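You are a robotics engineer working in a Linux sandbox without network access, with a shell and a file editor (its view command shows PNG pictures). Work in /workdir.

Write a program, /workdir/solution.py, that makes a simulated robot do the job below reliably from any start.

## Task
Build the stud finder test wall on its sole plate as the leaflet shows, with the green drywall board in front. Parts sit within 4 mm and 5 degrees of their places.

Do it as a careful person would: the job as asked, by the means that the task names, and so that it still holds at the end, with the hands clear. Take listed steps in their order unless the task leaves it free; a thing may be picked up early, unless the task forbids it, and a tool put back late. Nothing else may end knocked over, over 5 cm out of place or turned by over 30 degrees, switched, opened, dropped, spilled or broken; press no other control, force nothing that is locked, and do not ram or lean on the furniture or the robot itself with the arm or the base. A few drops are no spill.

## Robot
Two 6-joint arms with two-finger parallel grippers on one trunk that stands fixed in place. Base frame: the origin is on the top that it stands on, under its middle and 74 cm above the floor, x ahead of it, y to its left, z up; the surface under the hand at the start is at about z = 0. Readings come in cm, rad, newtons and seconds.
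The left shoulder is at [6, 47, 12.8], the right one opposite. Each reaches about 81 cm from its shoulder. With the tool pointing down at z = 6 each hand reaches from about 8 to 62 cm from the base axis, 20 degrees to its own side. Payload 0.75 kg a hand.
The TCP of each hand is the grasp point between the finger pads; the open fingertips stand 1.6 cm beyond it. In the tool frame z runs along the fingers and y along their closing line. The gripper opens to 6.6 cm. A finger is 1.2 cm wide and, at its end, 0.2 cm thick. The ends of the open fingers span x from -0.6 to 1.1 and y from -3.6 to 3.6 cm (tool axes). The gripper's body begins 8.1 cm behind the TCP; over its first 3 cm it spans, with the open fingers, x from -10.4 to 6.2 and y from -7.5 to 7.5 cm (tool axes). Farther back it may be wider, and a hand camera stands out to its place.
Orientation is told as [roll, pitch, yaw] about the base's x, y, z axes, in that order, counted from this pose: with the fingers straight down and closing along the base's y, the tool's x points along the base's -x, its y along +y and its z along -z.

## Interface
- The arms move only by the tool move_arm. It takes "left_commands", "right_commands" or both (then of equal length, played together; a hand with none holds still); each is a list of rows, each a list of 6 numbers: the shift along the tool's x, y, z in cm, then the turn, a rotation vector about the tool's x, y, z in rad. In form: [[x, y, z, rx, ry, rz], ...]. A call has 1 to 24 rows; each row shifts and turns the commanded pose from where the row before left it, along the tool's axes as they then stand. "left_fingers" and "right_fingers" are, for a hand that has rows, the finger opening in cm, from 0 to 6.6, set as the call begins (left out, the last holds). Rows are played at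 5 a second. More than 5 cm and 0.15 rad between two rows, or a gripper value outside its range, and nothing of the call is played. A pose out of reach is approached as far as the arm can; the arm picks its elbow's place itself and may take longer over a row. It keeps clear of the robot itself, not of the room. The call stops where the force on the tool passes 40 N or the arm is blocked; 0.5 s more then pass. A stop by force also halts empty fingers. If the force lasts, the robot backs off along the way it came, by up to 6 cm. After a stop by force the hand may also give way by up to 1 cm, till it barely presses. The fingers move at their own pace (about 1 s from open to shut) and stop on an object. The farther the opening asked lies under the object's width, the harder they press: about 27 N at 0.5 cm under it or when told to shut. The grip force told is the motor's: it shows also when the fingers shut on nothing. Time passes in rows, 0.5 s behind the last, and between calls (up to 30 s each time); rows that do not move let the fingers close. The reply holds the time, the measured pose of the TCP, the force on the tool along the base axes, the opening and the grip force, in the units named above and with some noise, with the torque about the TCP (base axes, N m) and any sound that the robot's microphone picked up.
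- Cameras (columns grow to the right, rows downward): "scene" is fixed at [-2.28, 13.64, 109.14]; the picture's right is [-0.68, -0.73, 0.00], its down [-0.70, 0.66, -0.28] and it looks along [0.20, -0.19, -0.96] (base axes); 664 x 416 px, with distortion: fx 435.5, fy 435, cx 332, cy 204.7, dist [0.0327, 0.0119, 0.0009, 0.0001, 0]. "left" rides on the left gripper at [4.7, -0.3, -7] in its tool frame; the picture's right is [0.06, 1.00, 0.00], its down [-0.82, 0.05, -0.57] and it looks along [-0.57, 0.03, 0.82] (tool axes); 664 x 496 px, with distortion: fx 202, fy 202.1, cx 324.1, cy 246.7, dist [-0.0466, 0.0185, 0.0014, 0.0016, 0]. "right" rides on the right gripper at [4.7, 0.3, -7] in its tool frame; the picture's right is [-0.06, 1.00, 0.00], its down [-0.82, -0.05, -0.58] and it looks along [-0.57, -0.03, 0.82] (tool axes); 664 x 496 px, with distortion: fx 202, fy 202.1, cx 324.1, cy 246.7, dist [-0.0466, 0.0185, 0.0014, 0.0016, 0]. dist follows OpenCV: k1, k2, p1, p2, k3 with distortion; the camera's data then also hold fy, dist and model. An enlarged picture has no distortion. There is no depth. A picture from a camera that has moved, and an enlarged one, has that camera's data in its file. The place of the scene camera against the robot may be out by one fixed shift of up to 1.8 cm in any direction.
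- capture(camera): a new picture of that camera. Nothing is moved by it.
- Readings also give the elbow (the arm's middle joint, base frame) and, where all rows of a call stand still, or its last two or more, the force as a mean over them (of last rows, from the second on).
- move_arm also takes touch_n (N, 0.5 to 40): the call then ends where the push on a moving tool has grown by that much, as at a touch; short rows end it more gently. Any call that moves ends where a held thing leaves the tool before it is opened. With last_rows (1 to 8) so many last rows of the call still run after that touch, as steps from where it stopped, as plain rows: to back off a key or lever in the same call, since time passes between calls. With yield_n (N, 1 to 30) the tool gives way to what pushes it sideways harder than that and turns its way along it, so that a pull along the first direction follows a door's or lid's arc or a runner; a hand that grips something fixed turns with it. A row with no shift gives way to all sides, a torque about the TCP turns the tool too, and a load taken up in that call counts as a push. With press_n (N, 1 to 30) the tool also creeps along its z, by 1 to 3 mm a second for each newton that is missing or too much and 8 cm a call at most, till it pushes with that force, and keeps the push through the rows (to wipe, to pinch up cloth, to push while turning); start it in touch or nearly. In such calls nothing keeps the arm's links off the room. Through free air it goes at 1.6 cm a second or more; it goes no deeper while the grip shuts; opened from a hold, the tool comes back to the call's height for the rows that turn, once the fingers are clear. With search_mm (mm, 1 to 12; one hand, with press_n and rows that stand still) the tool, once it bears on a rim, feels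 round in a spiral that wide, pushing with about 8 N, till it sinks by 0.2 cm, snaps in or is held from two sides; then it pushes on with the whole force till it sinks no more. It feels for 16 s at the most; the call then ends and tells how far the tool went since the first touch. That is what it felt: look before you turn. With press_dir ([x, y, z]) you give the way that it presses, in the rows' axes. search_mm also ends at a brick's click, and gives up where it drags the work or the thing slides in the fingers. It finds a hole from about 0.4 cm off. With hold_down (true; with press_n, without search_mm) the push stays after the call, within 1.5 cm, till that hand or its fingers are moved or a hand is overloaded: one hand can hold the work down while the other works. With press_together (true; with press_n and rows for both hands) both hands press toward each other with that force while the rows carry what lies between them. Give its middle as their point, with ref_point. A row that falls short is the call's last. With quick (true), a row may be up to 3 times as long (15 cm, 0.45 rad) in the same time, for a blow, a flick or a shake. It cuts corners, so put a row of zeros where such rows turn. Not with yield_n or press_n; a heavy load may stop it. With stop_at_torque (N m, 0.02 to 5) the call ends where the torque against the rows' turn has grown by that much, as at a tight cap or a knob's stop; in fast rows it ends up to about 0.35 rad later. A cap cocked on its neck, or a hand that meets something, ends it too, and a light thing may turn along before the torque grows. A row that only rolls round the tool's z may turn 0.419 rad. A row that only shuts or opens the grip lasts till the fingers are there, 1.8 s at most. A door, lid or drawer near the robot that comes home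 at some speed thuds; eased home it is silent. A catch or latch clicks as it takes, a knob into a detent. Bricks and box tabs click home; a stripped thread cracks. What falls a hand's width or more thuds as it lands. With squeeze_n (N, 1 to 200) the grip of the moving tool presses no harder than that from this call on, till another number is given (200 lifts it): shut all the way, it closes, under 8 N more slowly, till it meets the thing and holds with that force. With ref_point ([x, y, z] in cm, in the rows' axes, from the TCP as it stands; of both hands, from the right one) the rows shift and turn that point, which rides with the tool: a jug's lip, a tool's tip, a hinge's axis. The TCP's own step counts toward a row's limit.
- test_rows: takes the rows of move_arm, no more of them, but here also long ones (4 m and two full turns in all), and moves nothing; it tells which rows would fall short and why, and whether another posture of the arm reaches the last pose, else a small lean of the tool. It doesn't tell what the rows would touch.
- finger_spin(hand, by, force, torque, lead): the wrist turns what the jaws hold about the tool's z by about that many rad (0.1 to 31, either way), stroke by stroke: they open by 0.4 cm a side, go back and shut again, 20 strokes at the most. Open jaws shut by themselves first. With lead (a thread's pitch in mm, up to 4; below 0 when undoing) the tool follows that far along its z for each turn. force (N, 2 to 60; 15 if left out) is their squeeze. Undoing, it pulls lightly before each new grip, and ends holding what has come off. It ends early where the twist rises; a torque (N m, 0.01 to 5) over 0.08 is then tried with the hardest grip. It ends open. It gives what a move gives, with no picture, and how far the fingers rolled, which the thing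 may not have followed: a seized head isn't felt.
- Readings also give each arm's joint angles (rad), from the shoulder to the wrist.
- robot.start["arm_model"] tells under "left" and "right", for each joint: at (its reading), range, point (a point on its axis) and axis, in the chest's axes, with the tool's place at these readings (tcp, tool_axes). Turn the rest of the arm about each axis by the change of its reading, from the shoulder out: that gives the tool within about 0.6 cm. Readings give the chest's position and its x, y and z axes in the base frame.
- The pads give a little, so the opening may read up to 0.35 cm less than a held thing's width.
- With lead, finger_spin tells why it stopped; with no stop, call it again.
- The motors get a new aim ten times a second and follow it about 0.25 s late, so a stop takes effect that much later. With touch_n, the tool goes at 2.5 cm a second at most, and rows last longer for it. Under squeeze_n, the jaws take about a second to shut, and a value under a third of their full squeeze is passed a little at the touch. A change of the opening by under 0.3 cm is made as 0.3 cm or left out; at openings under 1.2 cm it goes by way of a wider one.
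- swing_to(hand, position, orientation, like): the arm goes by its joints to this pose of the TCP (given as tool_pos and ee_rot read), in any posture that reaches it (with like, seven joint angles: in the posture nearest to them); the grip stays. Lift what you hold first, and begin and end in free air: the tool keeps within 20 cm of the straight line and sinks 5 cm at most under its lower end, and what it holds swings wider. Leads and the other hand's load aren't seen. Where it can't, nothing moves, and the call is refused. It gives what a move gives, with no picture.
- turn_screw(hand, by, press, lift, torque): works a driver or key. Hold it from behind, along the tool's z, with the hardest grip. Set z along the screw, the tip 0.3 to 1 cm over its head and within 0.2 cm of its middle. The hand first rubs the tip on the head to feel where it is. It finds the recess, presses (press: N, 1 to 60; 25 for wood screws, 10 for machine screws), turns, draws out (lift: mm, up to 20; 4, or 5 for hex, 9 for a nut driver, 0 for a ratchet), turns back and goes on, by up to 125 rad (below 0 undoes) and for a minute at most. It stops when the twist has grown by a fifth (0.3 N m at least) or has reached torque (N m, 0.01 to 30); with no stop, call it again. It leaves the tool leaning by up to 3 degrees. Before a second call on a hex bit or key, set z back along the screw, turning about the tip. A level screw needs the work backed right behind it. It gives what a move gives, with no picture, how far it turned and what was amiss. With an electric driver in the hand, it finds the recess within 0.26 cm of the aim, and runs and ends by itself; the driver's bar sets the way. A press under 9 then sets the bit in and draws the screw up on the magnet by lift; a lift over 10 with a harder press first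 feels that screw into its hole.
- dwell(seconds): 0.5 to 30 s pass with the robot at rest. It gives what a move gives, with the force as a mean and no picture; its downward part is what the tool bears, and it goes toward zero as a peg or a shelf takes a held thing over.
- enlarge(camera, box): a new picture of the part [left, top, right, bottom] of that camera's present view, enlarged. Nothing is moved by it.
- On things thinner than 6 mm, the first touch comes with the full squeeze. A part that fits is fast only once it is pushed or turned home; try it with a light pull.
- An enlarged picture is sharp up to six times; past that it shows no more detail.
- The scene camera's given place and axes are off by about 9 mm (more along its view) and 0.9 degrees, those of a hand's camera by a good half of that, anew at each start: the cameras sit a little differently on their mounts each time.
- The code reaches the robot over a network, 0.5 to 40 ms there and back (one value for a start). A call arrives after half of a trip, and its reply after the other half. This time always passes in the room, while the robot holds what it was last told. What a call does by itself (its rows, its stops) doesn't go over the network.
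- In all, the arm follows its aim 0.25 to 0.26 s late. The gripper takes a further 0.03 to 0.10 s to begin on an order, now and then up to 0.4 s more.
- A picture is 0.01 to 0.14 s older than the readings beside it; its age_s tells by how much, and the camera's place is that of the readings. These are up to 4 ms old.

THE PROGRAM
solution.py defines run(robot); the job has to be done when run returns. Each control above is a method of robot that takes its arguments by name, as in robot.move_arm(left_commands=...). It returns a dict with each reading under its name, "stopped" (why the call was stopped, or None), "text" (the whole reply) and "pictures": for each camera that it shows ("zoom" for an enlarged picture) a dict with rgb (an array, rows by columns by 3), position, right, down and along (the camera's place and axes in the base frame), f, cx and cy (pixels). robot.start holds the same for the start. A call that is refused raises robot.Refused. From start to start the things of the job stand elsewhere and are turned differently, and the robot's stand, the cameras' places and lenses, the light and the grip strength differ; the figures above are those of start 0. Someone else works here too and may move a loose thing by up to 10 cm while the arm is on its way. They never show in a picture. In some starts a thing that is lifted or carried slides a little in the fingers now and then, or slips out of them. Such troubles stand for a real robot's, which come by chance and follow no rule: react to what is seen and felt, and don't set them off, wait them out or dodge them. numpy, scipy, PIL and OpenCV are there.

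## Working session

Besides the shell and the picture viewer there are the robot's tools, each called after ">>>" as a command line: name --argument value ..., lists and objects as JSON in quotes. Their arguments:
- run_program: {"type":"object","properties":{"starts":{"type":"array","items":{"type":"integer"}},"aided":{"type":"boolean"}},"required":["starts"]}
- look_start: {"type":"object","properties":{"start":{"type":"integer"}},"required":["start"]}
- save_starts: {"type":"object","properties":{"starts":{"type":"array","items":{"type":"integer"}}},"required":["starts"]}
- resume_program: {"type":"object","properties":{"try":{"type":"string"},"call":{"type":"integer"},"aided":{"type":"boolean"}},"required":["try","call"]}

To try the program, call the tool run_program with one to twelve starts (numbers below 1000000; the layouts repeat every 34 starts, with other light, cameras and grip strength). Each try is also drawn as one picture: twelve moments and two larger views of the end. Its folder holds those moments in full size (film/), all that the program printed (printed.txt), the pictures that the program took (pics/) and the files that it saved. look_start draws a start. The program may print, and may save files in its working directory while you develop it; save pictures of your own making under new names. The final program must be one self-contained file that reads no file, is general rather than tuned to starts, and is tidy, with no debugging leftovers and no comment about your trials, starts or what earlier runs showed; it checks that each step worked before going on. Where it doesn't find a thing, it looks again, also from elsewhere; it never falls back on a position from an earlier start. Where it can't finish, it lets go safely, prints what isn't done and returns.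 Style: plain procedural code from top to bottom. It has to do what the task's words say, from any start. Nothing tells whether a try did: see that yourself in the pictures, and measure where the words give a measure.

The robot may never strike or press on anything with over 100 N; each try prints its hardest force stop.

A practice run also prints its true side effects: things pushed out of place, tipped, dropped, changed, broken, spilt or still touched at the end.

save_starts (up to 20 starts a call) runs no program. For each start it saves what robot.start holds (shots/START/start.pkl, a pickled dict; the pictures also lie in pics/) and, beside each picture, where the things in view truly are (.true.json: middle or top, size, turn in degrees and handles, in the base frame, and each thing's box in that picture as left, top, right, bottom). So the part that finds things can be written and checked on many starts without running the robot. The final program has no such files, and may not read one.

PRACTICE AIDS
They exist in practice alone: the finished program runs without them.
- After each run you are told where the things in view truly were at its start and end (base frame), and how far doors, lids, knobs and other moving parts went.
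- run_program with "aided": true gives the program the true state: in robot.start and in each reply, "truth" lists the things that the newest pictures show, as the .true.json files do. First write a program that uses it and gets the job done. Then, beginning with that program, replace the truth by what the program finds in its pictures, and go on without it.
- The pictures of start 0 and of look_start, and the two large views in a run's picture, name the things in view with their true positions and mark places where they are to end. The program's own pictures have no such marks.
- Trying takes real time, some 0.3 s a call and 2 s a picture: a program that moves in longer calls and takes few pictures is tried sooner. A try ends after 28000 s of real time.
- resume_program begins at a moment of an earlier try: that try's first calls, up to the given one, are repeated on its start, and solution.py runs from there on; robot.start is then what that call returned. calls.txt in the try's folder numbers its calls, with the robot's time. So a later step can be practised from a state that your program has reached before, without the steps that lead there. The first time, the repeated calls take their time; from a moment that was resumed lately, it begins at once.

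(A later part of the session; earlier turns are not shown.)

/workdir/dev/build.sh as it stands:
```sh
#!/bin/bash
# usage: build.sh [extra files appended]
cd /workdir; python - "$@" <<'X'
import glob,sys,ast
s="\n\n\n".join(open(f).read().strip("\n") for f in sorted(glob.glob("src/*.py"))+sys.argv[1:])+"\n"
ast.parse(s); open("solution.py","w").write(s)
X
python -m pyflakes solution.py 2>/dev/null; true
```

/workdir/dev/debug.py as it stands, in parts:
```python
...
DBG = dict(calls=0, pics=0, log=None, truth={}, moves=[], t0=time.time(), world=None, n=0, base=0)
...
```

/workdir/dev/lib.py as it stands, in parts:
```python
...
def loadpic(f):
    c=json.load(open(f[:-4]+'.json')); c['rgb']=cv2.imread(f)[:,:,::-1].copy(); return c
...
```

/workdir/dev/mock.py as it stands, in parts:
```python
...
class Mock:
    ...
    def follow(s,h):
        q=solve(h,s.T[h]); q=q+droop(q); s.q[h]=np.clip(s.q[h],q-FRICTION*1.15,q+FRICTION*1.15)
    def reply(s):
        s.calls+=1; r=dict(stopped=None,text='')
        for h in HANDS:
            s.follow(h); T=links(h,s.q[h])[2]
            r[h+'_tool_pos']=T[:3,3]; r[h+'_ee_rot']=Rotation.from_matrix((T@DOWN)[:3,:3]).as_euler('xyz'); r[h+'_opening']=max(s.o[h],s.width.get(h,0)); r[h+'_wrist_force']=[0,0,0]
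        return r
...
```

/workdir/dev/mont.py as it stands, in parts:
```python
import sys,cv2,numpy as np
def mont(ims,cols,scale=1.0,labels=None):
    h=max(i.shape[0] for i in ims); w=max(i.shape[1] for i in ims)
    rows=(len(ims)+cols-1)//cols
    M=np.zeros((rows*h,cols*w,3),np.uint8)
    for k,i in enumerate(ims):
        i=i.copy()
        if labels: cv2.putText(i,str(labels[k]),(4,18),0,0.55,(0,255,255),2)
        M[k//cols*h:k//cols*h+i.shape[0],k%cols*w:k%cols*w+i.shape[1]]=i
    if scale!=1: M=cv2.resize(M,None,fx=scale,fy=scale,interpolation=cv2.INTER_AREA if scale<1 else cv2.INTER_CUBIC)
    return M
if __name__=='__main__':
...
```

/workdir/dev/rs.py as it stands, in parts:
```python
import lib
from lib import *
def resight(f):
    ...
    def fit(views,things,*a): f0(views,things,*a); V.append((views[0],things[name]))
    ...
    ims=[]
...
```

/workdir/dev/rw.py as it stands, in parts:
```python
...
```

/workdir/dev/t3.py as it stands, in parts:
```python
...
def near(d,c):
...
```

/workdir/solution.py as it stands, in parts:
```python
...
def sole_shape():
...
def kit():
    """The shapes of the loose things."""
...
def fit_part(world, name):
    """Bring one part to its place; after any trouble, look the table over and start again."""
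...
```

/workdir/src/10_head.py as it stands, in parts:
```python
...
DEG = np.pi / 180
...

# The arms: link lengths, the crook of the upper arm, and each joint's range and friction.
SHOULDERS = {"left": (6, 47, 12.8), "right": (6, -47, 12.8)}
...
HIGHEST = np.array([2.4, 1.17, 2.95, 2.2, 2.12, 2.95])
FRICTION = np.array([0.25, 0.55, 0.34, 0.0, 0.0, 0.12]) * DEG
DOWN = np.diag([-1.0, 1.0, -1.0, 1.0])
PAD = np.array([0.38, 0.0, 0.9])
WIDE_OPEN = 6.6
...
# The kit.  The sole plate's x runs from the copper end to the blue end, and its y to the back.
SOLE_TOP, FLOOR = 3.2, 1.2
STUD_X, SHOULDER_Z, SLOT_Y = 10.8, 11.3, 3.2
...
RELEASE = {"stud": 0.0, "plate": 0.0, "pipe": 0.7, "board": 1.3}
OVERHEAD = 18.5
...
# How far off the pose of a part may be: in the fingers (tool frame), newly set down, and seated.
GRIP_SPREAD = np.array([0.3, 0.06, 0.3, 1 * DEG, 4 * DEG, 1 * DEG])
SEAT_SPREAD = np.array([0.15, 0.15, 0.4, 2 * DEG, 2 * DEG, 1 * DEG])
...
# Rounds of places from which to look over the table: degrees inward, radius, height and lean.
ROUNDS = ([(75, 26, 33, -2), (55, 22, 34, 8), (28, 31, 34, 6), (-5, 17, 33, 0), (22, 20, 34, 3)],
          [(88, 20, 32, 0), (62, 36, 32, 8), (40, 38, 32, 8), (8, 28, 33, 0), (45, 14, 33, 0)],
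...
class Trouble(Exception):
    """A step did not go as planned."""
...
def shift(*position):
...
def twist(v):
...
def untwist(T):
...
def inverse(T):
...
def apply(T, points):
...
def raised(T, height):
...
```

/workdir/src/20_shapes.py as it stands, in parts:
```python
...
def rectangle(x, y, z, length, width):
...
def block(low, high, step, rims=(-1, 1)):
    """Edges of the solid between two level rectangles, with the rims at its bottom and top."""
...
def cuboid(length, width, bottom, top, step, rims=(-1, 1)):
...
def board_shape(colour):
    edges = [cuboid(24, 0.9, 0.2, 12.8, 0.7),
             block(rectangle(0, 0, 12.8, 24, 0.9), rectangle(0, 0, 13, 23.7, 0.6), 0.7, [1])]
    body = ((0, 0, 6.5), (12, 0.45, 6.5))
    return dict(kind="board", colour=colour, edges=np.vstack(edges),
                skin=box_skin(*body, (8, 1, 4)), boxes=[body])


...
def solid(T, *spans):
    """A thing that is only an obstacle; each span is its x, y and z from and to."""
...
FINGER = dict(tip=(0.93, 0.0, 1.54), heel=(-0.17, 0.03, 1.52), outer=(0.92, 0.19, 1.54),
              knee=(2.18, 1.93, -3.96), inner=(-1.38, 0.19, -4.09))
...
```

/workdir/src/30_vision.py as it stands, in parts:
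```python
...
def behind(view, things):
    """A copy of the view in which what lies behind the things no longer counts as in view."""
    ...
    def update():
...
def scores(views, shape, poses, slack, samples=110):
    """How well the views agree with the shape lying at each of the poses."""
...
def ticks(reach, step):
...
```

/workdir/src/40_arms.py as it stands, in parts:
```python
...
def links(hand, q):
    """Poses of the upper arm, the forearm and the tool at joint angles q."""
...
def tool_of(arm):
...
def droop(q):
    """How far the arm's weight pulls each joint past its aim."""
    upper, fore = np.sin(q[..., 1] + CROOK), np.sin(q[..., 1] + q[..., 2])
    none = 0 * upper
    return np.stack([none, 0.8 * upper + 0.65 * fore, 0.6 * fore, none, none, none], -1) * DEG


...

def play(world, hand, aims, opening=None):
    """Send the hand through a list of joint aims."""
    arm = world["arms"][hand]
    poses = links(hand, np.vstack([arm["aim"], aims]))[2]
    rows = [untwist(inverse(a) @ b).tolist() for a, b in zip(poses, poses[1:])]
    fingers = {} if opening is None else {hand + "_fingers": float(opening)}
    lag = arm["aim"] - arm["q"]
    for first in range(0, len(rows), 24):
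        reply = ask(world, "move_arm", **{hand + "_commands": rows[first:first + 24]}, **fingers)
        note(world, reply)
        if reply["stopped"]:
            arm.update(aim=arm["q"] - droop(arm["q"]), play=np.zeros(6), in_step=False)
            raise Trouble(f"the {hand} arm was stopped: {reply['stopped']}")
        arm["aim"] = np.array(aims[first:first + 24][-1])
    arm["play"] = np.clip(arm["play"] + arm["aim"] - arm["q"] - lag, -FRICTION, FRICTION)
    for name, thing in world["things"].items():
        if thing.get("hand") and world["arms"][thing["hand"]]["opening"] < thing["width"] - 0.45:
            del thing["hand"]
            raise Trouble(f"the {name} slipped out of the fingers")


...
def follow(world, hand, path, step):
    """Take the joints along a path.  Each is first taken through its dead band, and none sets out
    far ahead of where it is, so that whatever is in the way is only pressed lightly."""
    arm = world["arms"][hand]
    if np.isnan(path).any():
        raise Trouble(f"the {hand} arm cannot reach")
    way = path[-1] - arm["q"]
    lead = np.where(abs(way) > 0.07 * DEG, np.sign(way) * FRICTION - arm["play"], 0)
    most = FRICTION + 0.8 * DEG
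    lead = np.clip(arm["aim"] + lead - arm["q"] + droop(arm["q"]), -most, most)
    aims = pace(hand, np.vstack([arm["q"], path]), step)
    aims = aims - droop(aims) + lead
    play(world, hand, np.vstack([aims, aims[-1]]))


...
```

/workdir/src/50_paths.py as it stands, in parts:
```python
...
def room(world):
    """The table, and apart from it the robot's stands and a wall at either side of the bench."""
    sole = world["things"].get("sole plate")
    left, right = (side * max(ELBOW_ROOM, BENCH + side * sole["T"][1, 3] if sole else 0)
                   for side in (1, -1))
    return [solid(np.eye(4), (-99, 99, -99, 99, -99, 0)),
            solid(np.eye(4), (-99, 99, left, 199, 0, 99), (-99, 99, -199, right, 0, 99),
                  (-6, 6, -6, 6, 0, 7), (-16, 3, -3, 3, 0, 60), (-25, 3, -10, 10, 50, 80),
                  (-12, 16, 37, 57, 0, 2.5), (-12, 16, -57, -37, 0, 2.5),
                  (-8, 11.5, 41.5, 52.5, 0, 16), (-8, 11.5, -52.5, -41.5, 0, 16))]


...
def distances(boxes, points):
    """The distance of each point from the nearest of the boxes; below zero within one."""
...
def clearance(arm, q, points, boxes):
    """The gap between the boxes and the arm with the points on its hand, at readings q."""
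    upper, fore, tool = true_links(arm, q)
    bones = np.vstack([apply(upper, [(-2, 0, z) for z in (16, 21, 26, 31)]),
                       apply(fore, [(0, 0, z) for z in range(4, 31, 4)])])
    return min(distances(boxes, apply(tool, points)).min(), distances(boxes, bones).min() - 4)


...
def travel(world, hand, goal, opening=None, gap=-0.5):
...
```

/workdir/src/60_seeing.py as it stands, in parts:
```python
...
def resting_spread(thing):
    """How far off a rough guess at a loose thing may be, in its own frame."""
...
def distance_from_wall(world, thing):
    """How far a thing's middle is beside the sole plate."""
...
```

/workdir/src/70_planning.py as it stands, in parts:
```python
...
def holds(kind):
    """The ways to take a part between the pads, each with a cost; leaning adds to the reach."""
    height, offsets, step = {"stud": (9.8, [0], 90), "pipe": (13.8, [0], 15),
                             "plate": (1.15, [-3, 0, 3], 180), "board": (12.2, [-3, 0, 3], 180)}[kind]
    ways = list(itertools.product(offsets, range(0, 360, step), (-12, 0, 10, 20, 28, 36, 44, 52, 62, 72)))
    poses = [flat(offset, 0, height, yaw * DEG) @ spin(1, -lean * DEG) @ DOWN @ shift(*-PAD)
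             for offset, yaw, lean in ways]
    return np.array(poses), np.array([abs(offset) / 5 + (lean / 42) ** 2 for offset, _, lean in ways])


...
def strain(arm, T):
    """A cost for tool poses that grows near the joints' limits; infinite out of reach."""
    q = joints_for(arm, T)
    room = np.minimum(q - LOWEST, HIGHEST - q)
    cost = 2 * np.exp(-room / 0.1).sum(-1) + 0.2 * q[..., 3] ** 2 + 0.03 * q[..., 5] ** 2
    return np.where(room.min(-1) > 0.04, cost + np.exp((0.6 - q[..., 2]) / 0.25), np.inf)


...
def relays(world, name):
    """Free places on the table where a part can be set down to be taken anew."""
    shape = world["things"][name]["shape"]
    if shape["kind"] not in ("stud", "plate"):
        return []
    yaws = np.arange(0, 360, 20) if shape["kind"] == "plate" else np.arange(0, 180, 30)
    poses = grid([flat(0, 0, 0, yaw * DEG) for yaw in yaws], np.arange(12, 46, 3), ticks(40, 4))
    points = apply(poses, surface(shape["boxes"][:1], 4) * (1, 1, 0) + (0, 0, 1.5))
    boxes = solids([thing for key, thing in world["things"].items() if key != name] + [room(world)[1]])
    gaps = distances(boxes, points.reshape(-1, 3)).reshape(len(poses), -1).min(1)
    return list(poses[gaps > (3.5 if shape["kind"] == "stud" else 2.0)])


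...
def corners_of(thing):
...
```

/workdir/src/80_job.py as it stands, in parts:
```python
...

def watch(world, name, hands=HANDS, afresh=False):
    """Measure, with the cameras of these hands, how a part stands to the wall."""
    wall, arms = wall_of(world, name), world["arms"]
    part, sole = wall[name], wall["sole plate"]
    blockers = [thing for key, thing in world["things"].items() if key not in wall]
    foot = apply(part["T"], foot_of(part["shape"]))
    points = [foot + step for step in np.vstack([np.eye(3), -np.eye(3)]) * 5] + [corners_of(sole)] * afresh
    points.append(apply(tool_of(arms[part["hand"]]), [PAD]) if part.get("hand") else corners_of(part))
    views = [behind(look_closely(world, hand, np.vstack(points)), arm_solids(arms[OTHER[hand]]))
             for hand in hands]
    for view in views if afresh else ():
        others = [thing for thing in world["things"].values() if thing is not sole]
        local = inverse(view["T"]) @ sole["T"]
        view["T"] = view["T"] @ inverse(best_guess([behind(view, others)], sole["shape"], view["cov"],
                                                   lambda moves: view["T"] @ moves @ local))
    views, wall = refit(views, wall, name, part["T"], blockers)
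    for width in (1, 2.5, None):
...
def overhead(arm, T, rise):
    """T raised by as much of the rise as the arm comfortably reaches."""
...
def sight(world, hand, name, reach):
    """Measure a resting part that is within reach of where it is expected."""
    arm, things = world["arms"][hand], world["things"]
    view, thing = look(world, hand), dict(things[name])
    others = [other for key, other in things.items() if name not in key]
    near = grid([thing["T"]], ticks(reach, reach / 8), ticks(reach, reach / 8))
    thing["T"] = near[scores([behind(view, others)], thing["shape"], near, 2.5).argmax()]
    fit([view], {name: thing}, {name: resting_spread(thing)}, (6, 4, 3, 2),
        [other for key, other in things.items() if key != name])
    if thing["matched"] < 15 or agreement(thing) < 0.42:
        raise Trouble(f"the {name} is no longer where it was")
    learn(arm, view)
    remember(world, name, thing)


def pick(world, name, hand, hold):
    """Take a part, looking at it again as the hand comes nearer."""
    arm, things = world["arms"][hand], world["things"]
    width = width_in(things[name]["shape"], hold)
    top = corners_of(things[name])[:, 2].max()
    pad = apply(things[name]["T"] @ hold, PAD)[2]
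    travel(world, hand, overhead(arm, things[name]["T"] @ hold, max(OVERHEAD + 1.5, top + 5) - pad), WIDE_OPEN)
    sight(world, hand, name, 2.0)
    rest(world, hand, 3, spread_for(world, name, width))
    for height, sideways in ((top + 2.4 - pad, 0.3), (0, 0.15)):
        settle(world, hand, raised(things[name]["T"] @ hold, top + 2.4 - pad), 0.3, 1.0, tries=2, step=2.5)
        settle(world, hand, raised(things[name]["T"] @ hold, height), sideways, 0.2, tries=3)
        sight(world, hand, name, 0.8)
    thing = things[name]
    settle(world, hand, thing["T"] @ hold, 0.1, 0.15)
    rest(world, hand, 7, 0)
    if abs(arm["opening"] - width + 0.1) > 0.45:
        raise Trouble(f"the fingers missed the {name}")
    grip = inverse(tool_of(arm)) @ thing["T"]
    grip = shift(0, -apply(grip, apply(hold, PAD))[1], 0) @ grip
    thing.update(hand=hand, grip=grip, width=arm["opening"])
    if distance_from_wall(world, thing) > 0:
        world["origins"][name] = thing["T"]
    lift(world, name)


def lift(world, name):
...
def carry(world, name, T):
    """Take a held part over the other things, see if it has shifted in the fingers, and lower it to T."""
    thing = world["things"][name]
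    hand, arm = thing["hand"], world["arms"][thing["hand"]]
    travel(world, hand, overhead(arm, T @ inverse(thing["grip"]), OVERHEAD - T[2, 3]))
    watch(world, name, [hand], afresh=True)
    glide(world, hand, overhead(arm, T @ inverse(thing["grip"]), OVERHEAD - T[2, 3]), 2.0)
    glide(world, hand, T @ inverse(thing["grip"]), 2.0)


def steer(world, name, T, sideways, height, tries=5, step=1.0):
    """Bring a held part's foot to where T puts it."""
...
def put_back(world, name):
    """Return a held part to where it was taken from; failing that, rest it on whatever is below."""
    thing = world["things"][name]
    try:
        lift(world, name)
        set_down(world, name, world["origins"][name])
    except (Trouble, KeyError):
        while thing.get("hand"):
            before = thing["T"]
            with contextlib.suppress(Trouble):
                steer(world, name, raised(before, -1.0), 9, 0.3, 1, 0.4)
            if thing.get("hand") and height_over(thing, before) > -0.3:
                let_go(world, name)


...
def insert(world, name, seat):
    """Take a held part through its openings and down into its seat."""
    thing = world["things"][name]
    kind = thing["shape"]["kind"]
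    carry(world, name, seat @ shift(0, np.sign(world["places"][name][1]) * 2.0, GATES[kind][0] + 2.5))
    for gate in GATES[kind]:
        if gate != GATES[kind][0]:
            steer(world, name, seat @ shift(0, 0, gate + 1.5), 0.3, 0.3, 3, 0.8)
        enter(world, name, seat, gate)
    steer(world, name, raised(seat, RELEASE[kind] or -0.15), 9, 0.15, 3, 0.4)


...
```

View /tmp/m1.png

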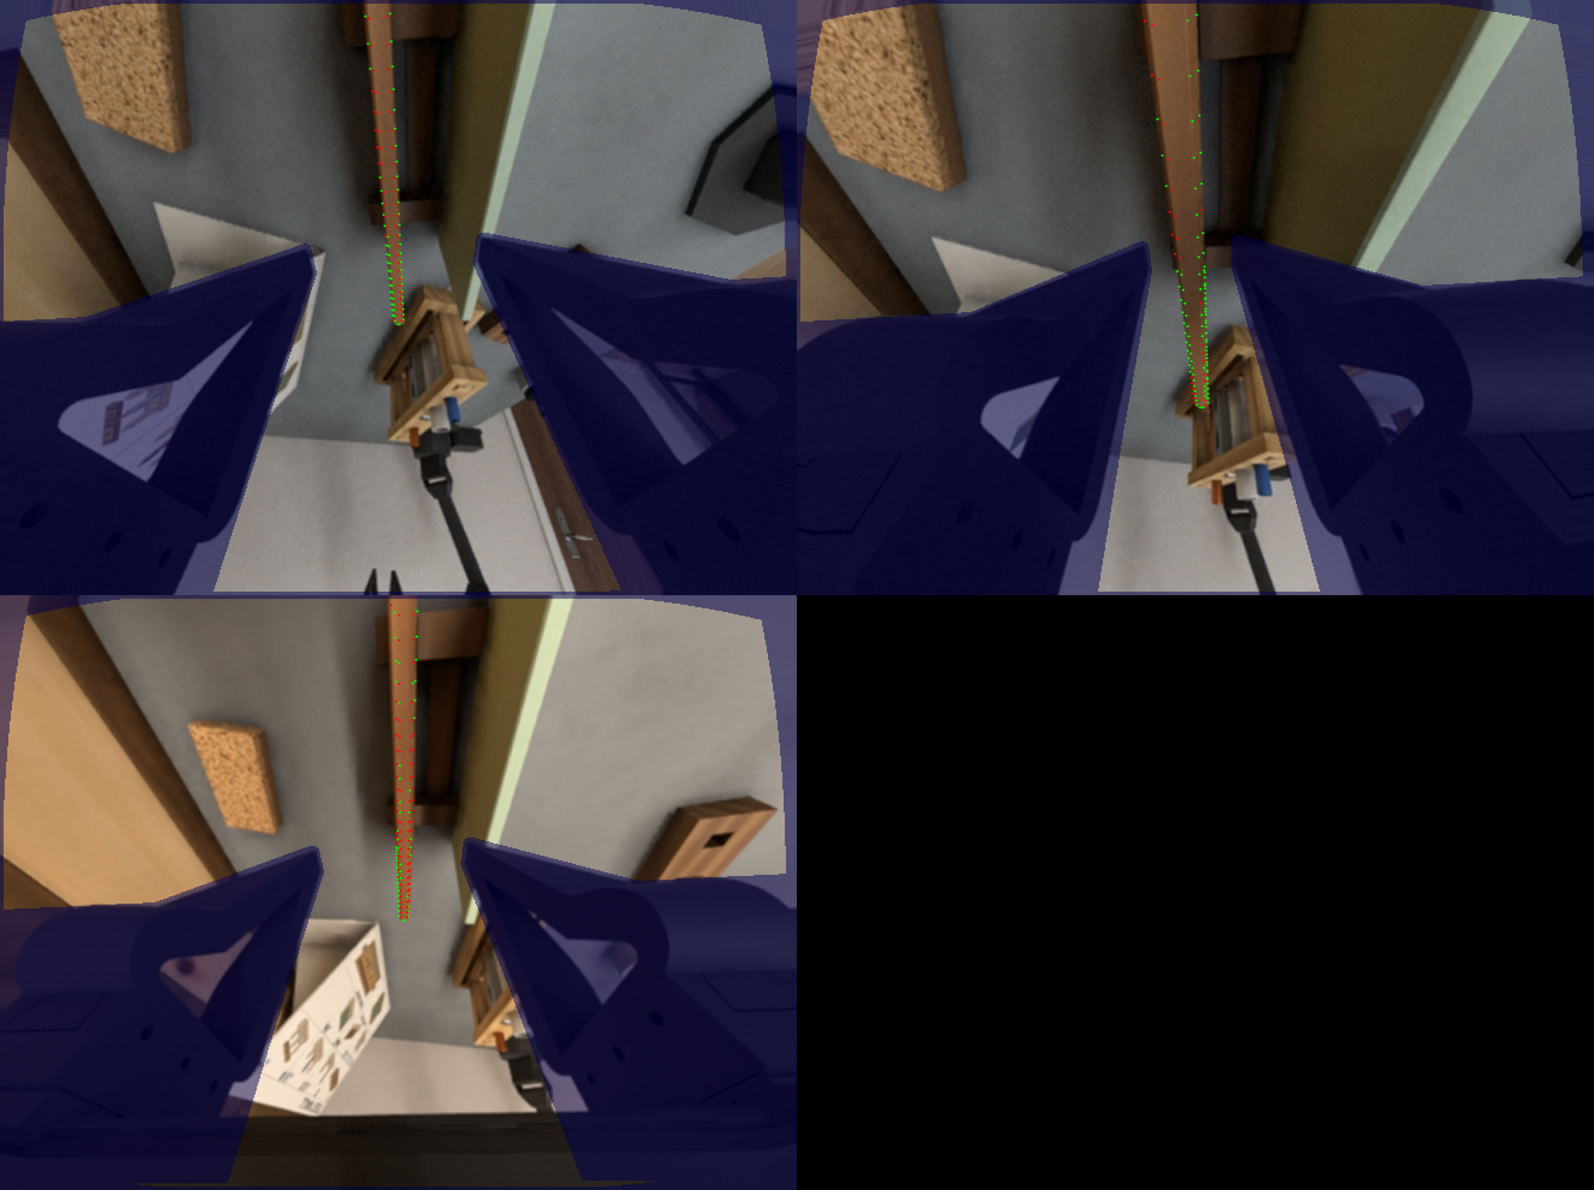

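```bash
cd /workdir && grep -h -i "reach" runs/015_start7/log.txt runs/015_start7/printed.txt runs/014_start7/log.txt 2>/dev/null | head -5 | cut -c1-400
python - <<'X'
import re
def sub(f,a,b,n=1):
    s=open(f).read(); assert s.count(a)>=1,(f,a); assert n==0 or s.count(a)==n,(f,a,s.count(a)); open(f,'w').write(s.replace(a,b))
H,S,V,A,P,E,L,J=['src/%s.py'%x for x in('10_head','20_shapes','30_vision','40_arms','50_paths','60_seeing','70_planning','80_job')]
sub(H,'''# The arms: link lengths, the crook of the upper arm, and each joint's range and friction.''','''# The arms: link lengths, the crook of the upper arm, and each joint's range.''')
sub(H,'''FRICTION = np.array([0.25, 0.55, 0.34, 0.0, 0.0, 0.12]) * DEG
''','')
sub(H,'''SOLE_TOP, FLOOR = 3.2, 1.2''','''FLOOR, SOLE_TOP, WALL_TOP = 1.2, 3.2, 14.3''')
sub(H,'0.3, 1 * DEG, 4 * DEG, 1 * DEG])','0.3, 0.6 * DEG, 4 * DEG, 0.6 * DEG])')
sub(H,'(55, 22, 34, 8)','(52, 25, 34, 7)')
sub(S,'''    edges = [cuboid(24, 0.9, 0.2, 12.8, 0.7),
             block(rectangle(0, 0, 12.8, 24, 0.9), rectangle(0, 0, 13, 23.7, 0.6), 0.7, [1])]
    body = ((0, 0, 6.5), (12, 0.45, 6.5))
    return dict(kind="board", colour=colour, edges=np.vstack(edges),
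''','''    body = ((0, 0, 6.5), (12, 0.45, 6.5))
    return dict(kind="board", colour=colour, edges=cuboid(24, 0.9, 0.2, 12.87, 0.5),
''')
sub(A,'''    return np.stack([none, 0.8 * upper + 0.65 * fore, 0.6 * fore, none, none, none], -1) * DEG
''','''    return np.stack([none, 0.15 + 0.78 * upper + 0.63 * fore, 0.6 * fore, none, none, none], -1) * DEG


def friction(q):
    """How far each joint's aim has to lead before it moves; the shoulder's grows with its load."""
    return np.array([0.3, 0.06, 0.38, 0, 0, 0.14]) * DEG + (0, 0.58, 0, 0, 0, 0) * abs(droop(q))


def gap_to_base(arm, q):
    """How far the hand is from where the robot would halt it, short of that arm's own base."""
    corners = [(x, y, -9.5) for x, wide in ((3, 7.5), (-3, 7.5), (6.2, 2), (-5, 0)) for y in (-wide, wide)]
    points = apply(links(arm["hand"], q)[2], corners) - SHOULDERS[arm["hand"]]
    radius, height = np.linalg.norm(points[..., :2], axis=-1), points[..., 2]
    return np.maximum(radius - 10.4 + 0.3 * np.maximum(height + 0.8, 0), height - 8.2).min(-1)
''')
sub(A,'''    poses = links(hand, np.vstack([arm["aim"], aims]))[2]
    rows = [untwist(inverse(a) @ b).tolist() for a, b in zip(poses, poses[1:])]
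''','''    aims = np.vstack([arm["aim"], aims])
    aims = np.vstack([np.linspace(a, b, int(np.abs(b - a).sum() / 0.25) + 2)[1:] for a, b in zip(aims, aims[1:])])
    poses = links(hand, np.vstack([arm["aim"], aims]))[2]
    rows = [untwist(inverse(a) @ b).tolist() for a, b in zip(poses, poses[1:])]
''') if False else None
sub(A,'''        if reply["stopped"]:
            arm.update(aim=arm["q"] - droop(arm["q"]), play=np.zeros(6), in_step=False)
            raise Trouble(f"the {hand} arm was stopped: {reply['stopped']}")
        arm["aim"] = np.array(aims[first:first + 24][-1])
    arm["play"] = np.clip(arm["play"] + arm["aim"] - arm["q"] - lag, -FRICTION, FRICTION)
''','''        if reply["stopped"] or "out of reach" in reply["text"]:
            arm.update(aim=arm["q"] - droop(arm["q"]), play=np.zeros(6), in_step=False)
            raise Trouble(f"the {hand} arm was stopped: {reply['stopped'] or 'out of reach'}")
        arm["aim"] = aims[first:first + 24][-1]
    band = friction(arm["q"])
    arm["play"] = np.clip(arm["play"] + arm["aim"] - arm["q"] - lag, -band, band)
''')
sub(A,'''    poses = links(hand, np.vstack([arm["aim"], aims]))[2]
    rows =''','''    aims = np.vstack([np.linspace(a, b, row_count(hand, a, b) + 1)[1:]
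                      for a, b in zip([arm["aim"], *aims], aims)])
    poses = links(hand, np.vstack([arm["aim"], aims]))[2]
    rows =''')
sub(A,'''def play(world''','''def row_count(hand, a, b):
    """How many rows it takes from one joint aim to the next."""
    move = untwist(inverse(links(hand, a)[2]) @ links(hand, b)[2])
    return int(max(np.linalg.norm(move[:3]) / 4.5, np.linalg.norm(move[3:]) / 0.135)) + 1


def play(world''')
sub(A,'''    way = path[-1] - arm["q"]
    lead = np.where(abs(way) > 0.07 * DEG, np.sign(way) * FRICTION - arm["play"], 0)
    most = FRICTION + 0.8 * DEG
''','''    way, band = path[-1] - arm["q"], friction(arm["q"])
    lead = np.where(abs(way) > 0.07 * DEG, np.sign(way) * band - arm["play"], 0)
    most = band + 0.8 * DEG
''')
sub(P,'''    """The table, and apart from it the robot's stands and a wall at either side of the bench."""''','''    """The table; the post and a wall at either side of the bench; and the arms' bases."""''')
sub(P,'''    return [solid(np.eye(4), (-99, 99, -99, 99, -99, 0)),
''','''    bases = [solid(twist(arm["errors"][:6]) @ shift(*SHOULDERS[hand][:2], 0),
                   (-18, 10, -10, 10, 0, 2.5), (-14, 5.5, -5.5, 5.5, 0, 16))
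             for hand, arm in world["arms"].items()]
    return [solid(np.eye(4), (-99, 99, -99, 99, -99, 0)),
''')
sub(P,'''(-25, 3, -10, 10, 50, 80),
                  (-12, 16, 37, 57, 0, 2.5), (-12, 16, -57, -37, 0, 2.5),
                  (-8, 11.5, 41.5, 52.5, 0, 16), (-8, 11.5, -52.5, -41.5, 0, 16))]''','''(-25, 3, -10, 10, 50, 80))] + bases''')
sub(P,'''    return min(distances(boxes, apply(tool, points)).min(), distances(boxes, bones).min() - 4)''','''    return min(distances(boxes, apply(tool, points)).min(), distances(boxes, bones).min() - 4,
               3 * gap_to_base(arm, q))''')
sub(L,'''    cost = 2 * np.exp(-room / 0.1).sum(-1) + 0.2 * q[..., 3] ** 2 + 0.03 * q[..., 5] ** 2
''','''    room = np.concatenate([room, gap_to_base(arm, q)[..., None] / 8], -1)
    cost = 2 * np.exp(-room / 0.1).sum(-1) + 0.2 * q[..., 3] ** 2 + 0.03 * q[..., 5] ** 2
''')
sub(L,'"plate": (1.15, [-3, 0, 3], 180)','"plate": (1.15, ticks(6, 3), 180)')
sub(L,'+ [room(world)[1]])','+ room(world)[1:])')
sub(J,'''    points.append(apply(tool_of(arms[part["hand"]]), [PAD]) if part.get("hand") else corners_of(part))
''','''    points.append(corners_of(part))
    if part.get("hand"):
        pad = apply(tool_of(arms[part["hand"]]), [PAD])
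        points[-1] = np.vstack([pad, points[-1][np.linalg.norm(points[-1] - pad, axis=1) > 6]])
        if afresh:
            square(part)
''')
sub(J,'''def watch(world''','''def square(thing):
    """Set a held part square to the pads and midway between them, as their grip does."""
    off = untwist(shift(*-PAD) @ thing["grip"] @ thing["hold"] @ shift(*PAD)) * (1, 0, 1, 0, 1, 0)
    tool = thing["T"] @ inverse(thing["grip"])
    thing["grip"] = shift(*PAD) @ twist(off) @ shift(*-PAD) @ inverse(thing["hold"])
    thing["T"] = tool @ thing["grip"]


def watch(world''')
sub(J,'''    thing["T"] = near[scores([behind(view, others)], thing["shape"], near, 2.5).argmax()]
    fit([view], {name: thing}, {name: resting_spread(thing)}, (6, 4, 3, 2),
''','''    away = np.linalg.norm(near[:, :3, 3] - thing["T"][:3, 3], axis=1) / reach
    thing["T"] = near[np.argmax(scores([behind(view, others)], thing["shape"], near, 2.5) - 0.03 * away)]
    fit([view], {name: thing}, {name: resting_spread(thing) * reach / 4}, (6, 4, 3, 2),
''')
sub(J,'''    """Take a part, looking at it again as the hand comes nearer."""''','''    """Take a part, looking at it again as the hand comes nearer; at a board first from its side."""''')
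sub(J,'''    travel(world, hand, overhead(arm, things[name]["T"] @ hold, max(OVERHEAD + 1.5, top + 5) - pad), WIDE_OPEN)
    sight(world, hand, name, 2.0)
''','''    board = things[name]["shape"]["kind"] == "board"
    for sides, reach in [((-6, 6), 2.4), ((0,), 0.8)] if board else [((0,), 2.0)]:
        lookouts = [overhead(arm, things[name]["T"] @ shift(0, side, 0) @ hold,
                             max(OVERHEAD + 1.5, top + 5) - pad) for side in sides]
        travel(world, hand, min(lookouts, key=lambda T: strain(arm, T) - T[2, 3]), WIDE_OPEN)
        sight(world, hand, name, reach)
''')
sub(J,'''    grip = inverse(tool_of(arm)) @ thing["T"]
    grip = shift(0, -apply(grip, apply(hold, PAD))[1], 0) @ grip
    thing.update(hand=hand, grip=grip, width=arm["opening"])
    if distance_from_wall(world, thing) > 0:
        world["origins"][name] = thing["T"]
''','''    if distance_from_wall(world, thing) > 0:
        world["origins"][name] = thing["T"]
    thing.update(hand=hand, hold=hold, grip=inverse(tool_of(arm)) @ thing["T"], width=arm["opening"])
    square(thing)
''')
sub(J,'''    watch(world, name, [hand], afresh=True)
    glide''','''    with contextlib.suppress(Trouble):
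        watch(world, name, [hand], afresh=True)
    glide''')
sub(J,'''    steer(world, name, raised(seat, RELEASE[kind] or -0.15), 9, 0.15, 3, 0.4)
''','''    height = RELEASE[kind] or -0.15
    if kind == "board":
        tips = apply(seat @ inverse(thing["grip"]), [FINGER["tip"], FINGER["heel"]])
        height = np.clip(WALL_TOP - 0.15 - tips[:, 2].min(), 0.3, 1.5)
    steer(world, name, raised(seat, height), 9, 0.15, 3, 0.4)
''')
sub('dev/mock.py','q-FRICTION*1.15,q+FRICTION*1.15','q-friction(q)*1.1,q+friction(q)*1.1')
X
cd dev; python rs.py 014_start2:563 014_start2:566 014_start2:569 014_start16:636
```

```text
[169 p51] TEXT left hand out of reach, approached as far as the arm can: row 10 (row 10: the arm would meet the robot's body; short by 1.1 cm and 0.0 rad)
[170 p51] TEXT left hand out of reach, approached as far as the arm can: row 5 (row 5: the arm would meet the robot's body; short by 0.6 cm and 0.0 rad)
[177 p52] TEXT left hand out of reach, approached as far as the arm can: row 10 (row 10: the arm would meet the robot's body; short by 0.6 cm and 0.0 rad)
[180 p52] TEXT left hand out of reach, approached as far as the arm can: row 14 (row 14: joint 5 at its end (1 is at the shoulder); short by 1.3 cm and 0.0 rad)
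[182 p53] TEXT left hand out of reach, approached as far as the arm can: row 2 (row 2: joint 5 at its end (1 is at the shoulder); short by 1.2 cm and 0.0 rad)
plywood board 62 74 view moved [ 0.01 -0.   -0.02  0.03  0.05 -0.01] thing [-0.   -0.01 -0.    0.02  0.   -0.28] sd [0.27 0.22 0.3  0.62 0.46 0.45]
plywood board 65 74 view moved [ 0.04  0.02  0.18 -0.22 -0.01  0.04] thing [ 0.09 -0.05 -0.    0.02  0.    0.16] sd [0.26 0.23 0.27 0.6  0.46 0.45]
plywood board 73 74 view moved [-0.05 -0.06 -0.26  0.32 -0.03 -0.01] thing [-0.09  0.07 -0.   -0.07 -0.    0.43] sd [0.26 0.24 0.25 0.58 0.45 0.46]
plywood board 79 111 view moved [ 0.02  0.01  0.08 -0.1   0.06  0.  ] thing [-0.27 -0.2   0.02 -0.45  0.   -0.56] sd [0.24 0.22 0.28 0.59 0.42 0.46]
```

```bash
cd /workdir && cat dev/x_step.py | head -20; ls runs/014_start16/snap | grep -E "part|stock" | tr '\n' ' '; echo; sed -n '559,564p' runs/014_start2/calls.txt | cut -c1-150; head -3 runs/014_start2/calls.txt | cut -c1-150; cd dev; (python mk1.py 0 2 7 12 > /tmp/a.txt 2>&1 &  python mk1.py 16 3 11 26 > /tmp/b.txt 2>&1; wait); cat /tmp/a.txt /tmp/b.txt
```

```text
def run(robot):
    import pickle
    world = dict(robot=robot, arms={h: new_arm(h) for h in HANDS}, things={})
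    note(world, robot.start); log=[]
    hand='left'; arm=world['arms'][hand]
    swing(world, hand, arm["q"] + (0, -0.22, 0.06, 0, 0.06, 0)); park(world, hand)
    travel(world, hand, station(hand,45,46,27,15))
    for j in range(5):
        for d in [0.07]*16+[-0.07]*26+[0.07]*20:
            play(world,hand,[arm['aim']+np.eye(6)[j]*d*DEG]); log.append((j,arm['aim'],arm['q']))
    for j in range(5):
        for d in [0.35,0,0.35,0,0.35,0,-.35,0,-.35,0,-.35,0,-.35,0,-.35,0,.35,0,.35,0]:
            play(world,hand,[arm['aim']+np.eye(6)[j]*d*DEG]); log.append((10+j,arm['aim'],arm['q']))
    pickle.dump(log,open('step.pkl','wb'))
0008_stock.pkl 0048_part.pkl 0151_part.pkl 0194_part.pkl 0270_part.pkl 0311_part.pkl 0377_part.pkl 0480_part.pkl 0635_part.pkl 0638_stock.pkl 0946_stock.pkl 1010_stock.pkl 1058_stock.pkl 1121_stock.pkl 1183_stock.pkl 1245_stock.pkl 
559 952.7 s move_arm
560 958.0 s move_arm
561 960.2 s move_arm
562 965.6 s move_arm
563 966.8 s move_arm
564 966.8 s capture
1 1.0 s swing_to
2 6.4 s move_arm
3 7.5 s move_arm
The wall is built.
0 calls 257 rows 2404 23s
The wall is built.
2 calls 252 rows 2360 24s
The wall is built.
7 calls 260 rows 2406 21s
The wall is built.
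12 calls 263 rows 2446 25s
The wall is built.
16 calls 256 rows 2413 27s
The wall is built.
3 calls 257 rows 2398 21s
The wall is built.
11 calls 273 rows 2476 19s
The wall is built.
26 calls 265 rows 2457 24s
```

```bash
cd /workdir && cat > dev/x_resume.py <<'X'
RESUME = RESUME_FILE
def _run(robot):
    import json
    f = RESUME; d = f.split("/snap/")[0]
    world, _, _ = pickle.load(open(f, "rb")); K = dict(kit(), **{"sole plate": sole_shape()})
    DBG["base"] = int(f.split("/")[-1][:4])
    for n, t in list(world["things"].items()) + list(world["last seen"].items()):
        if n in K: t["shape"] = K[n]
    for h, a in world["arms"].items(): a["picture"]["rgb"] = np.zeros((496, 664, 3), np.uint8)
    world["robot"] = robot
    for name in world["places"]:
        if not world["things"].get(name, {}).get("seated"): fit_part(world, name)
X
cat > dev/res.sh <<'X'
#!/bin/bash
# res.sh <run dir> <call>: build a program that goes on from that part snapshot
cd /workdir; f=$(ls /workdir/runs/$1/snap/$(printf %04d $2)_part.pkl)
sed "s#RESUME_FILE#'$f'#" dev/x_resume.py > /tmp/xr.py; dev/build.sh dev/debug.py /tmp/xr.py
X
chmod +x dev/res.sh; dev/res.sh 014_start2 561; tail -15 solution.py | head -3
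```

```text
        say("ROUTE", hand, bearings(hand, tool_of(a)), bearings(hand, goal), a["q"], q, "gaps", clearance(a, a["q"], p, b), None if np.isnan(q).any() else clearance(a, q, p, b)); snapshot(world, "route", (hand, goal, opening)); raise
```

>>> resume_program --try "014_start2" --call 561 --aided true

```text
start 2: the program ran to its end; ended at 2138 s after 447 calls; force stops 0; side effects: none; picture: runs/016_start2/film.png
truly, at the start (base frame, cm): pine stud middle [43.2, 14.1, 6.7], turned -80.0 degrees; steel stud middle [40.2, 22.0, 6.7], turned -76.0 degrees; pine stud middle [19.6, 11.7, 6.7], turned -98.0 degrees; top plate middle [28.0, 34.0, 0.9], turned -178.0 degrees; copper pipe middle [19.4, -13.4, 8.5], turned -102.0 degrees; white pipe middle [18.1, -19.8, 8.5], turned -102.0 degrees; blue conduit middle [16.8, -26.2, 8.5], turned -102.0 degrees; drywall board middle [41.4, -36.3, 7.3], turned -68.0 degrees; plywood board middle [47.0, -34.0, 7.3], turned -68.0 degrees; board stand middle [44.2, -35.1, 1.3], turned -68.0 degrees; pipe block middle [18.1, -19.8, 1.5], turned -102.0 degrees; test wall leaflet middle [61.3, 1.6, 13.3], turned -93.0 degrees; sanding block middle [67.0, -33.0, 1.5], turned -98.0 degrees
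truly, at the end (base frame, cm): pine stud middle [31.0, 7.8, 7.9], turned -90.0 degrees; steel stud middle [31.0, -3.0, 7.9], turned -90.0 degrees; pine stud middle [31.0, -13.8, 7.9], turned -90.0 degrees; top plate middle [31.0, -3.0, 13.4], turned -90.0 degrees; copper pipe middle [31.0, 2.4, 9.1], turned -117.0 degrees; white pipe middle [30.9, -6.7, 9.1], turned -100.0 degrees; blue conduit middle [30.9, -10.5, 9.1], turned -82.0 degrees; drywall board middle [41.4, -36.3, 7.3], turned -68.0 degrees; plywood board middle [34.2, -2.9, 7.7], turned -90.0 degrees; board stand middle [44.2, -35.1, 1.3], turned -68.0 degrees; pipe block middle [18.0, -19.9, 1.5], turned -102.0 degrees
 line 1943, in _run
    if not world["things"].get(name, {}).get("seated"): fit_part(world, name)
                                                        ~~~~~~~~^^^^^^^^^^^^^
  File "solution.py", line 1875, in new
    try: r = old(*a, **k)
             ~~~^^^^^^^^^
  File "solution.py", line 1787, in fit_part
    raise Trouble(trouble)
<run_path>.Trouble: the plywood board is nowhere to be seen
```

```bash
cd /workdir; cut -c1-210 runs/016_start2/log.txt | head -90
```

```text
[561 p0] CHOOSE plywood board right lean 10 pad [ 0.   0.  12.2] to [33.55 -3.26  1.2 ] True t=587
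[564 p1]  sight moved [0.11 0.08 0.  ] m 63/64 | true [ 47.  -34.    7.3] est-true [-0.41 -0.41  0.  ] tilt 0
[566 p2]  sight moved [0.11 0.   0.1 ] m 70/76 | true [ 47.  -34.    7.3] est-true [-0.28 -0.54  0.  ] tilt 0
[569 p3]  sight moved [0.01 0.09 0.4 ] m 64/74 | true [ 47.  -34.    7.3] est-true [-0.26 -0.53  0.  ] tilt 0
[571 p4]  sight moved [0.09 0.06 0.26] m 72/72 | true [ 47.  -34.    7.3] est-true [-0.23 -0.62  0.  ] tilt 0
[577 p4] PICK opening 0.88
[579 p5]  watch*1 foot [-0.48  2.96  8.55] lean [-0.54 -4.07] yaw 0.3 m 112/115 sole 37/48 dgrip [-0.91  0.01  0.27] [ 4.2  0.4 -0.7] | true [36.3 -2.9 16.8] est-true [-0.26  0.2  -0.57] tilt 1
[583 p5]  post left eye-work [-19.15 -18.39  23.18]
[585 p7]  watch*2 foot [0.69 1.04 4.53] lean [-0.73  4.76] yaw -0.2 m 126/138 sole 178/193 dgrip [ 0.41 -0.   -0.23] [-4.2  0.2  0.9] | true [35.8 -3.6 12.3] est-true [-0.67 -0.25 -0.09] tilt 5
[586 p7]  steer 3.10 (1) foot [-0.19 -0.12  3.03] lean [0.37 0.19] yaw 0.1 Fz 1
[588 p9]  watch 2 foot [-0.14 -0.1   3.05] lean [0.3  0.16] yaw 0.0 m 128/145 sole 180/182 dgrip [-0.02 -0.01 -0.01] [ 0.2  0.1 -0. ] | true [34.1 -2.9 10.8] est-true [-0.63 -0.25 -0.05] tilt 0
[591 p9]  steer 2.51 (2) foot [-0.04 -0.03  2.41] lean [ 0.38 -0.39] yaw 0.0 Fz -2
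[593 p11]  watch 2 foot [0.05 0.04 2.41] lean [ 0.31 -0.5 ] yaw 0.1 m 126/146 sole 175/184 dgrip [ 0.01 -0.    0.01] [ 0.1 -0.  -0. ] | true [34.1 -3.1 10.2] est-true [-0.56 -0.24 -0.1 ] tilt 1
[594 p11]  steer 2.51 (0) foot [-0.01  0.02  2.39] lean [ 0.34 -0.52] yaw 0.0 Fz -2
[595 p11]  dip 1.35 (1) foot [ 0.18 -0.1   1.37] lean [-0.65  0.18] yaw 0.0 Fz -2
[597 p13]  watch 2 foot [ 0.1  -0.07  1.38] lean [-0.22  0.08] yaw -0.1 m 101/114 sole 175/176 dgrip [-0.02  0.01 -0.01] [ 0.2 -0.5  0.2] | true [34.1 -3.1  9.2] est-true [-0.61 -0.24 -0.12] tilt 0
[597 p13] ENTERED plywood board 2.0 dips 1 pics 8
[599 p13]  steer 1.50 (2) foot [ 0.04 -0.07  1.32] lean [-0.22  0.09] yaw -0.0 Fz -1
[604 p15]  watch*2 foot [-0.13  0.05  0.45] lean [-0.68 -2.17] yaw 0.2 m 155/164 sole 179/230  | true [34.2 -2.9  7.7] est-true [-0.84 -0.16  0.45] tilt 0
[608 p15] CHOOSE plywood board right lean 0 pad [ 0.   0.  12.2] to [33.55 -3.26  1.2 ] True t=666
[612 p16]  sight moved [-0.18  0.33  0.05] m 31/38 | true [34.2 -2.9  7.7] est-true [-0.45 -0.35  0.45] tilt 0
[614 p17]  sight moved [ 0.03 -0.01 -0.02] m 63/78 | true [34.2 -2.9  7.7] est-true [-0.37 -0.35  0.45] tilt 0
[617 p18]  sight moved [ 0.   -0.05 -0.03] m 68/76 | true [34.2 -2.9  7.7] est-true [-0.36 -0.35  0.45] tilt 0
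[621 p19]  sight moved [ 0.06 -0.05 -0.21] m 81/92 | true [34.2 -2.9  7.7] est-true [-0.49 -0.36  0.45] tilt 0
[627 p19] TROUBLE in pick the fingers missed the plywood board
[694 p47] STOCK {'leaflet': (62.2, 1.6, 1.1, 1.6), 'drywall board': (41.0, -36.5, 7.3, 1.6)}
[756 p75] STOCK {'leaflet': (62.2, 1.6, 1.1, 1.7), 'drywall board': (41.0, -36.5, 7.3, 1.8)}
[800 p95] STOCK {'leaflet': (62.2, 1.6, 1.1, 1.6), 'drywall board': (41.0, -36.5, 7.3, 1.7), 'plywood board': (33.5, -3.1, 7.3, 1.2)}
[800 p95] CHOOSE plywood board right lean 20 pad [-3.   0.  12.2] to [33.55 -3.26  1.2 ] True t=1299
[803 p96]  sight moved [-0.74 -0.18  0.15] m 28/34 | true [34.2 -2.9  7.7] est-true [-0.49  0.41 -0.41] tilt 0
[805 p97]  sight moved [-0.2   0.18 -0.16] m 45/58 | true [34.2 -2.9  7.7] est-true [-0.69  0.41 -0.41] tilt 0
[809 p98]  sight moved [-0.27 -0.06 -0.3 ] m 54/60 | true [34.2 -2.9  7.7] est-true [-0.64  0.41 -0.41] tilt 0
[813 p99]  sight moved [-0.22 -0.05 -0.21] m 49/53 | true [34.2 -2.9  7.7] est-true [-0.62  0.41 -0.41] tilt 0
[819 p99] TROUBLE in pick the fingers missed the plywood board
[884 p127] STOCK {'leaflet': (62.2, 1.5, 1.1, 1.8), 'drywall board': (41.0, -36.5, 7.3, 1.7)}
[946 p155] STOCK {'leaflet': (62.2, 1.6, 1.1, 1.7), 'drywall board': (41.0, -36.5, 7.3, 1.7)}
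[1008 p183] STOCK {'leaflet': (62.2, 1.6, 1.1, 1.7), 'drywall board': (41.0, -36.5, 7.3, 1.7)}
[1008 p183] TROUBLE in fit_part the plywood board is nowhere to be seen
[1008 p183] Traceback (most recent call last):
  File "solution.py", line 1919, in run
    try: _run(Spy(robot))
         ~~~~^^^^^^^^^^^^
  File "solution.py", line 1943, in _run
    if not world["things"].get(name, {}).get("seated"): fit_part(world, name)
                                                        ~~~~~~~~^^^^^^^^^^^^^
  File "solution.py", line 1875, in new
    try: r = old(*a, **k)
             ~~~^^^^^^^^^
  File "solution.py", line 1787, in fit_part
    raise Trouble(trouble)
<run_path>.Trouble: the plywood board is nowhere to be seen

[1008 p183] END t=2023
```

```bash
cd /workdir/dev && ls ../runs/016_start2/snap | head -12 | tr '\n' ' '; ls ../runs/016_start2/pics | head -8 | tr '\n' ' '; ls ../runs/016_start2/pics | wc -l; python rw.py 016_start2 578 583 602
```

```text
0561_part.pkl 0563_sight.pkl 0565_sight.pkl 0568_sight.pkl 0570_sight.pkl 0578_watch.pkl 0583_watch.pkl 0586_watch.pkl 0591_watch.pkl 0595_watch.pkl 0602_watch.pkl 0611_sight.pkl 1000_right.json 1000_right.png 1002_right.json 1002_right.png 1004_right.json 1004_right.png 1007_left.json 1007_left.png 366Traceback (most recent call last):
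  File "/workdir/dev/rw.py", line 22, in <module>
    w,vs,T=rewatch(glob.glob('/workdir/runs/%s/snap/%04d_watch.pkl'%(sys.argv[1],int(a)))[0],sys.argv[1].startswith('012'))
           ~~~~~~~^^^^^^^^^^^^^^^^^^^^^^^^^^^^^^^^^^^^^^^^^^^^^^^^^^^^^^^^^^^^^^^^^^^^^^^^^^^^^^^^^^^^^^^^^^^^^^^^^^^^^^^^^
  File "/workdir/dev/rw.py", line 4, in rewatch
    w,ex=load_snap(f); S=w['things']['sole plate']['T']
         ~~~~~~~~~^^^
  File "/workdir/dev/lib.py", line 55, in load_snap
    for h,a in w['arms'].items(): a['picture']=loadpic(f'{d}/pics/000_{h}.png')
                                               ~~~~~~~^^^^^^^^^^^^^^^^^^^^^^^^^
  File "/workdir/dev/lib.py", line 12, in loadpic
    c=json.load(open(f[:-4]+'.json')); c['rgb']=cv2.imread(f)[:,:,::-1].copy(); return c
                ~~~~^^^^^^^^^^^^^^^^
FileNotFoundError: [Errno 2] No such file or directory: '/workdir/runs/016_start2/pics/000_left.json'
```

```bash
cd /workdir/dev && ls ../runs/016_start2/pics | grep png | sort -n | head -5 | tr '\n' ' '; python - <<'X'
s=open('lib.py').read()
s=s.replace("a['picture']=loadpic(f'{d}/pics/000_{h}.png')","a['picture']['rgb']=np.zeros((496,664,3),np.uint8)")
open('lib.py','w').write(s)
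X
python rw.py 016_start2 578 583 602
```

```text
611_right.png 613_right.png 616_right.png 618_right.png 626_zoom.png    trial 59 59 [0.54 2.08 9.25] [-0.9  0.1]
   trial 61 61 [0.42 2.07 9.28] [-0.73  0.16]
   trial 112 115 [-0.48  2.96  8.55] [-0.54 -4.07]
   trial 112 115 [-0.46  2.96  8.54] [-0.66 -4.1 ]
1.5s
{'sole plate': (37, 48), 'pine stud 2': (2, 3), 'steel stud': (31, 40), 'pine stud 1': (0, 0), 'plywood board': (112, 115), 'copper pipe': (1, 2), 'blue conduit': (5, 8), 'white pipe': (25, 48), 'top plate': (82, 86)}
   trial 108 143 [0.37 1.04 4.53] [-0.76  4.78]
   trial 126 138 [0.69 1.04 4.53] [-0.73  4.76]
   trial 127 138 [0.69 1.05 4.53] [-0.72  4.73]
   trial 127 138 [0.69 1.04 4.53] [-0.72  4.77]
3.1s
{'sole plate': (178, 193), 'pine stud 2': (55, 57), 'steel stud': (87, 97), 'pine stud 1': (30, 30), 'plywood board': (127, 138), 'copper pipe': (67, 78), 'blue conduit': (58, 73), 'white pipe': (80, 114), 'top plate': (192, 209)}
   trial 82 140 [-0.08  0.04  0.16] [-0.35 -0.42]
   trial 134 142 [-0.15 -0.04  0.44] [-0.63 -1.79]
   trial 155 164 [-0.13  0.05  0.45] [-0.68 -2.17]
   trial 141 162 [-0.13  0.05  0.58] [-0.68 -2.18]
3.3s
{'sole plate': (179, 230), 'pine stud 2': (54, 58), 'steel stud': (61, 72), 'pine stud 1': (28, 28), 'plywood board': (155, 164), 'copper pipe': (64, 72), 'blue conduit': (59, 74), 'white pipe': (71, 110), 'top plate': (142, 192)}
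```

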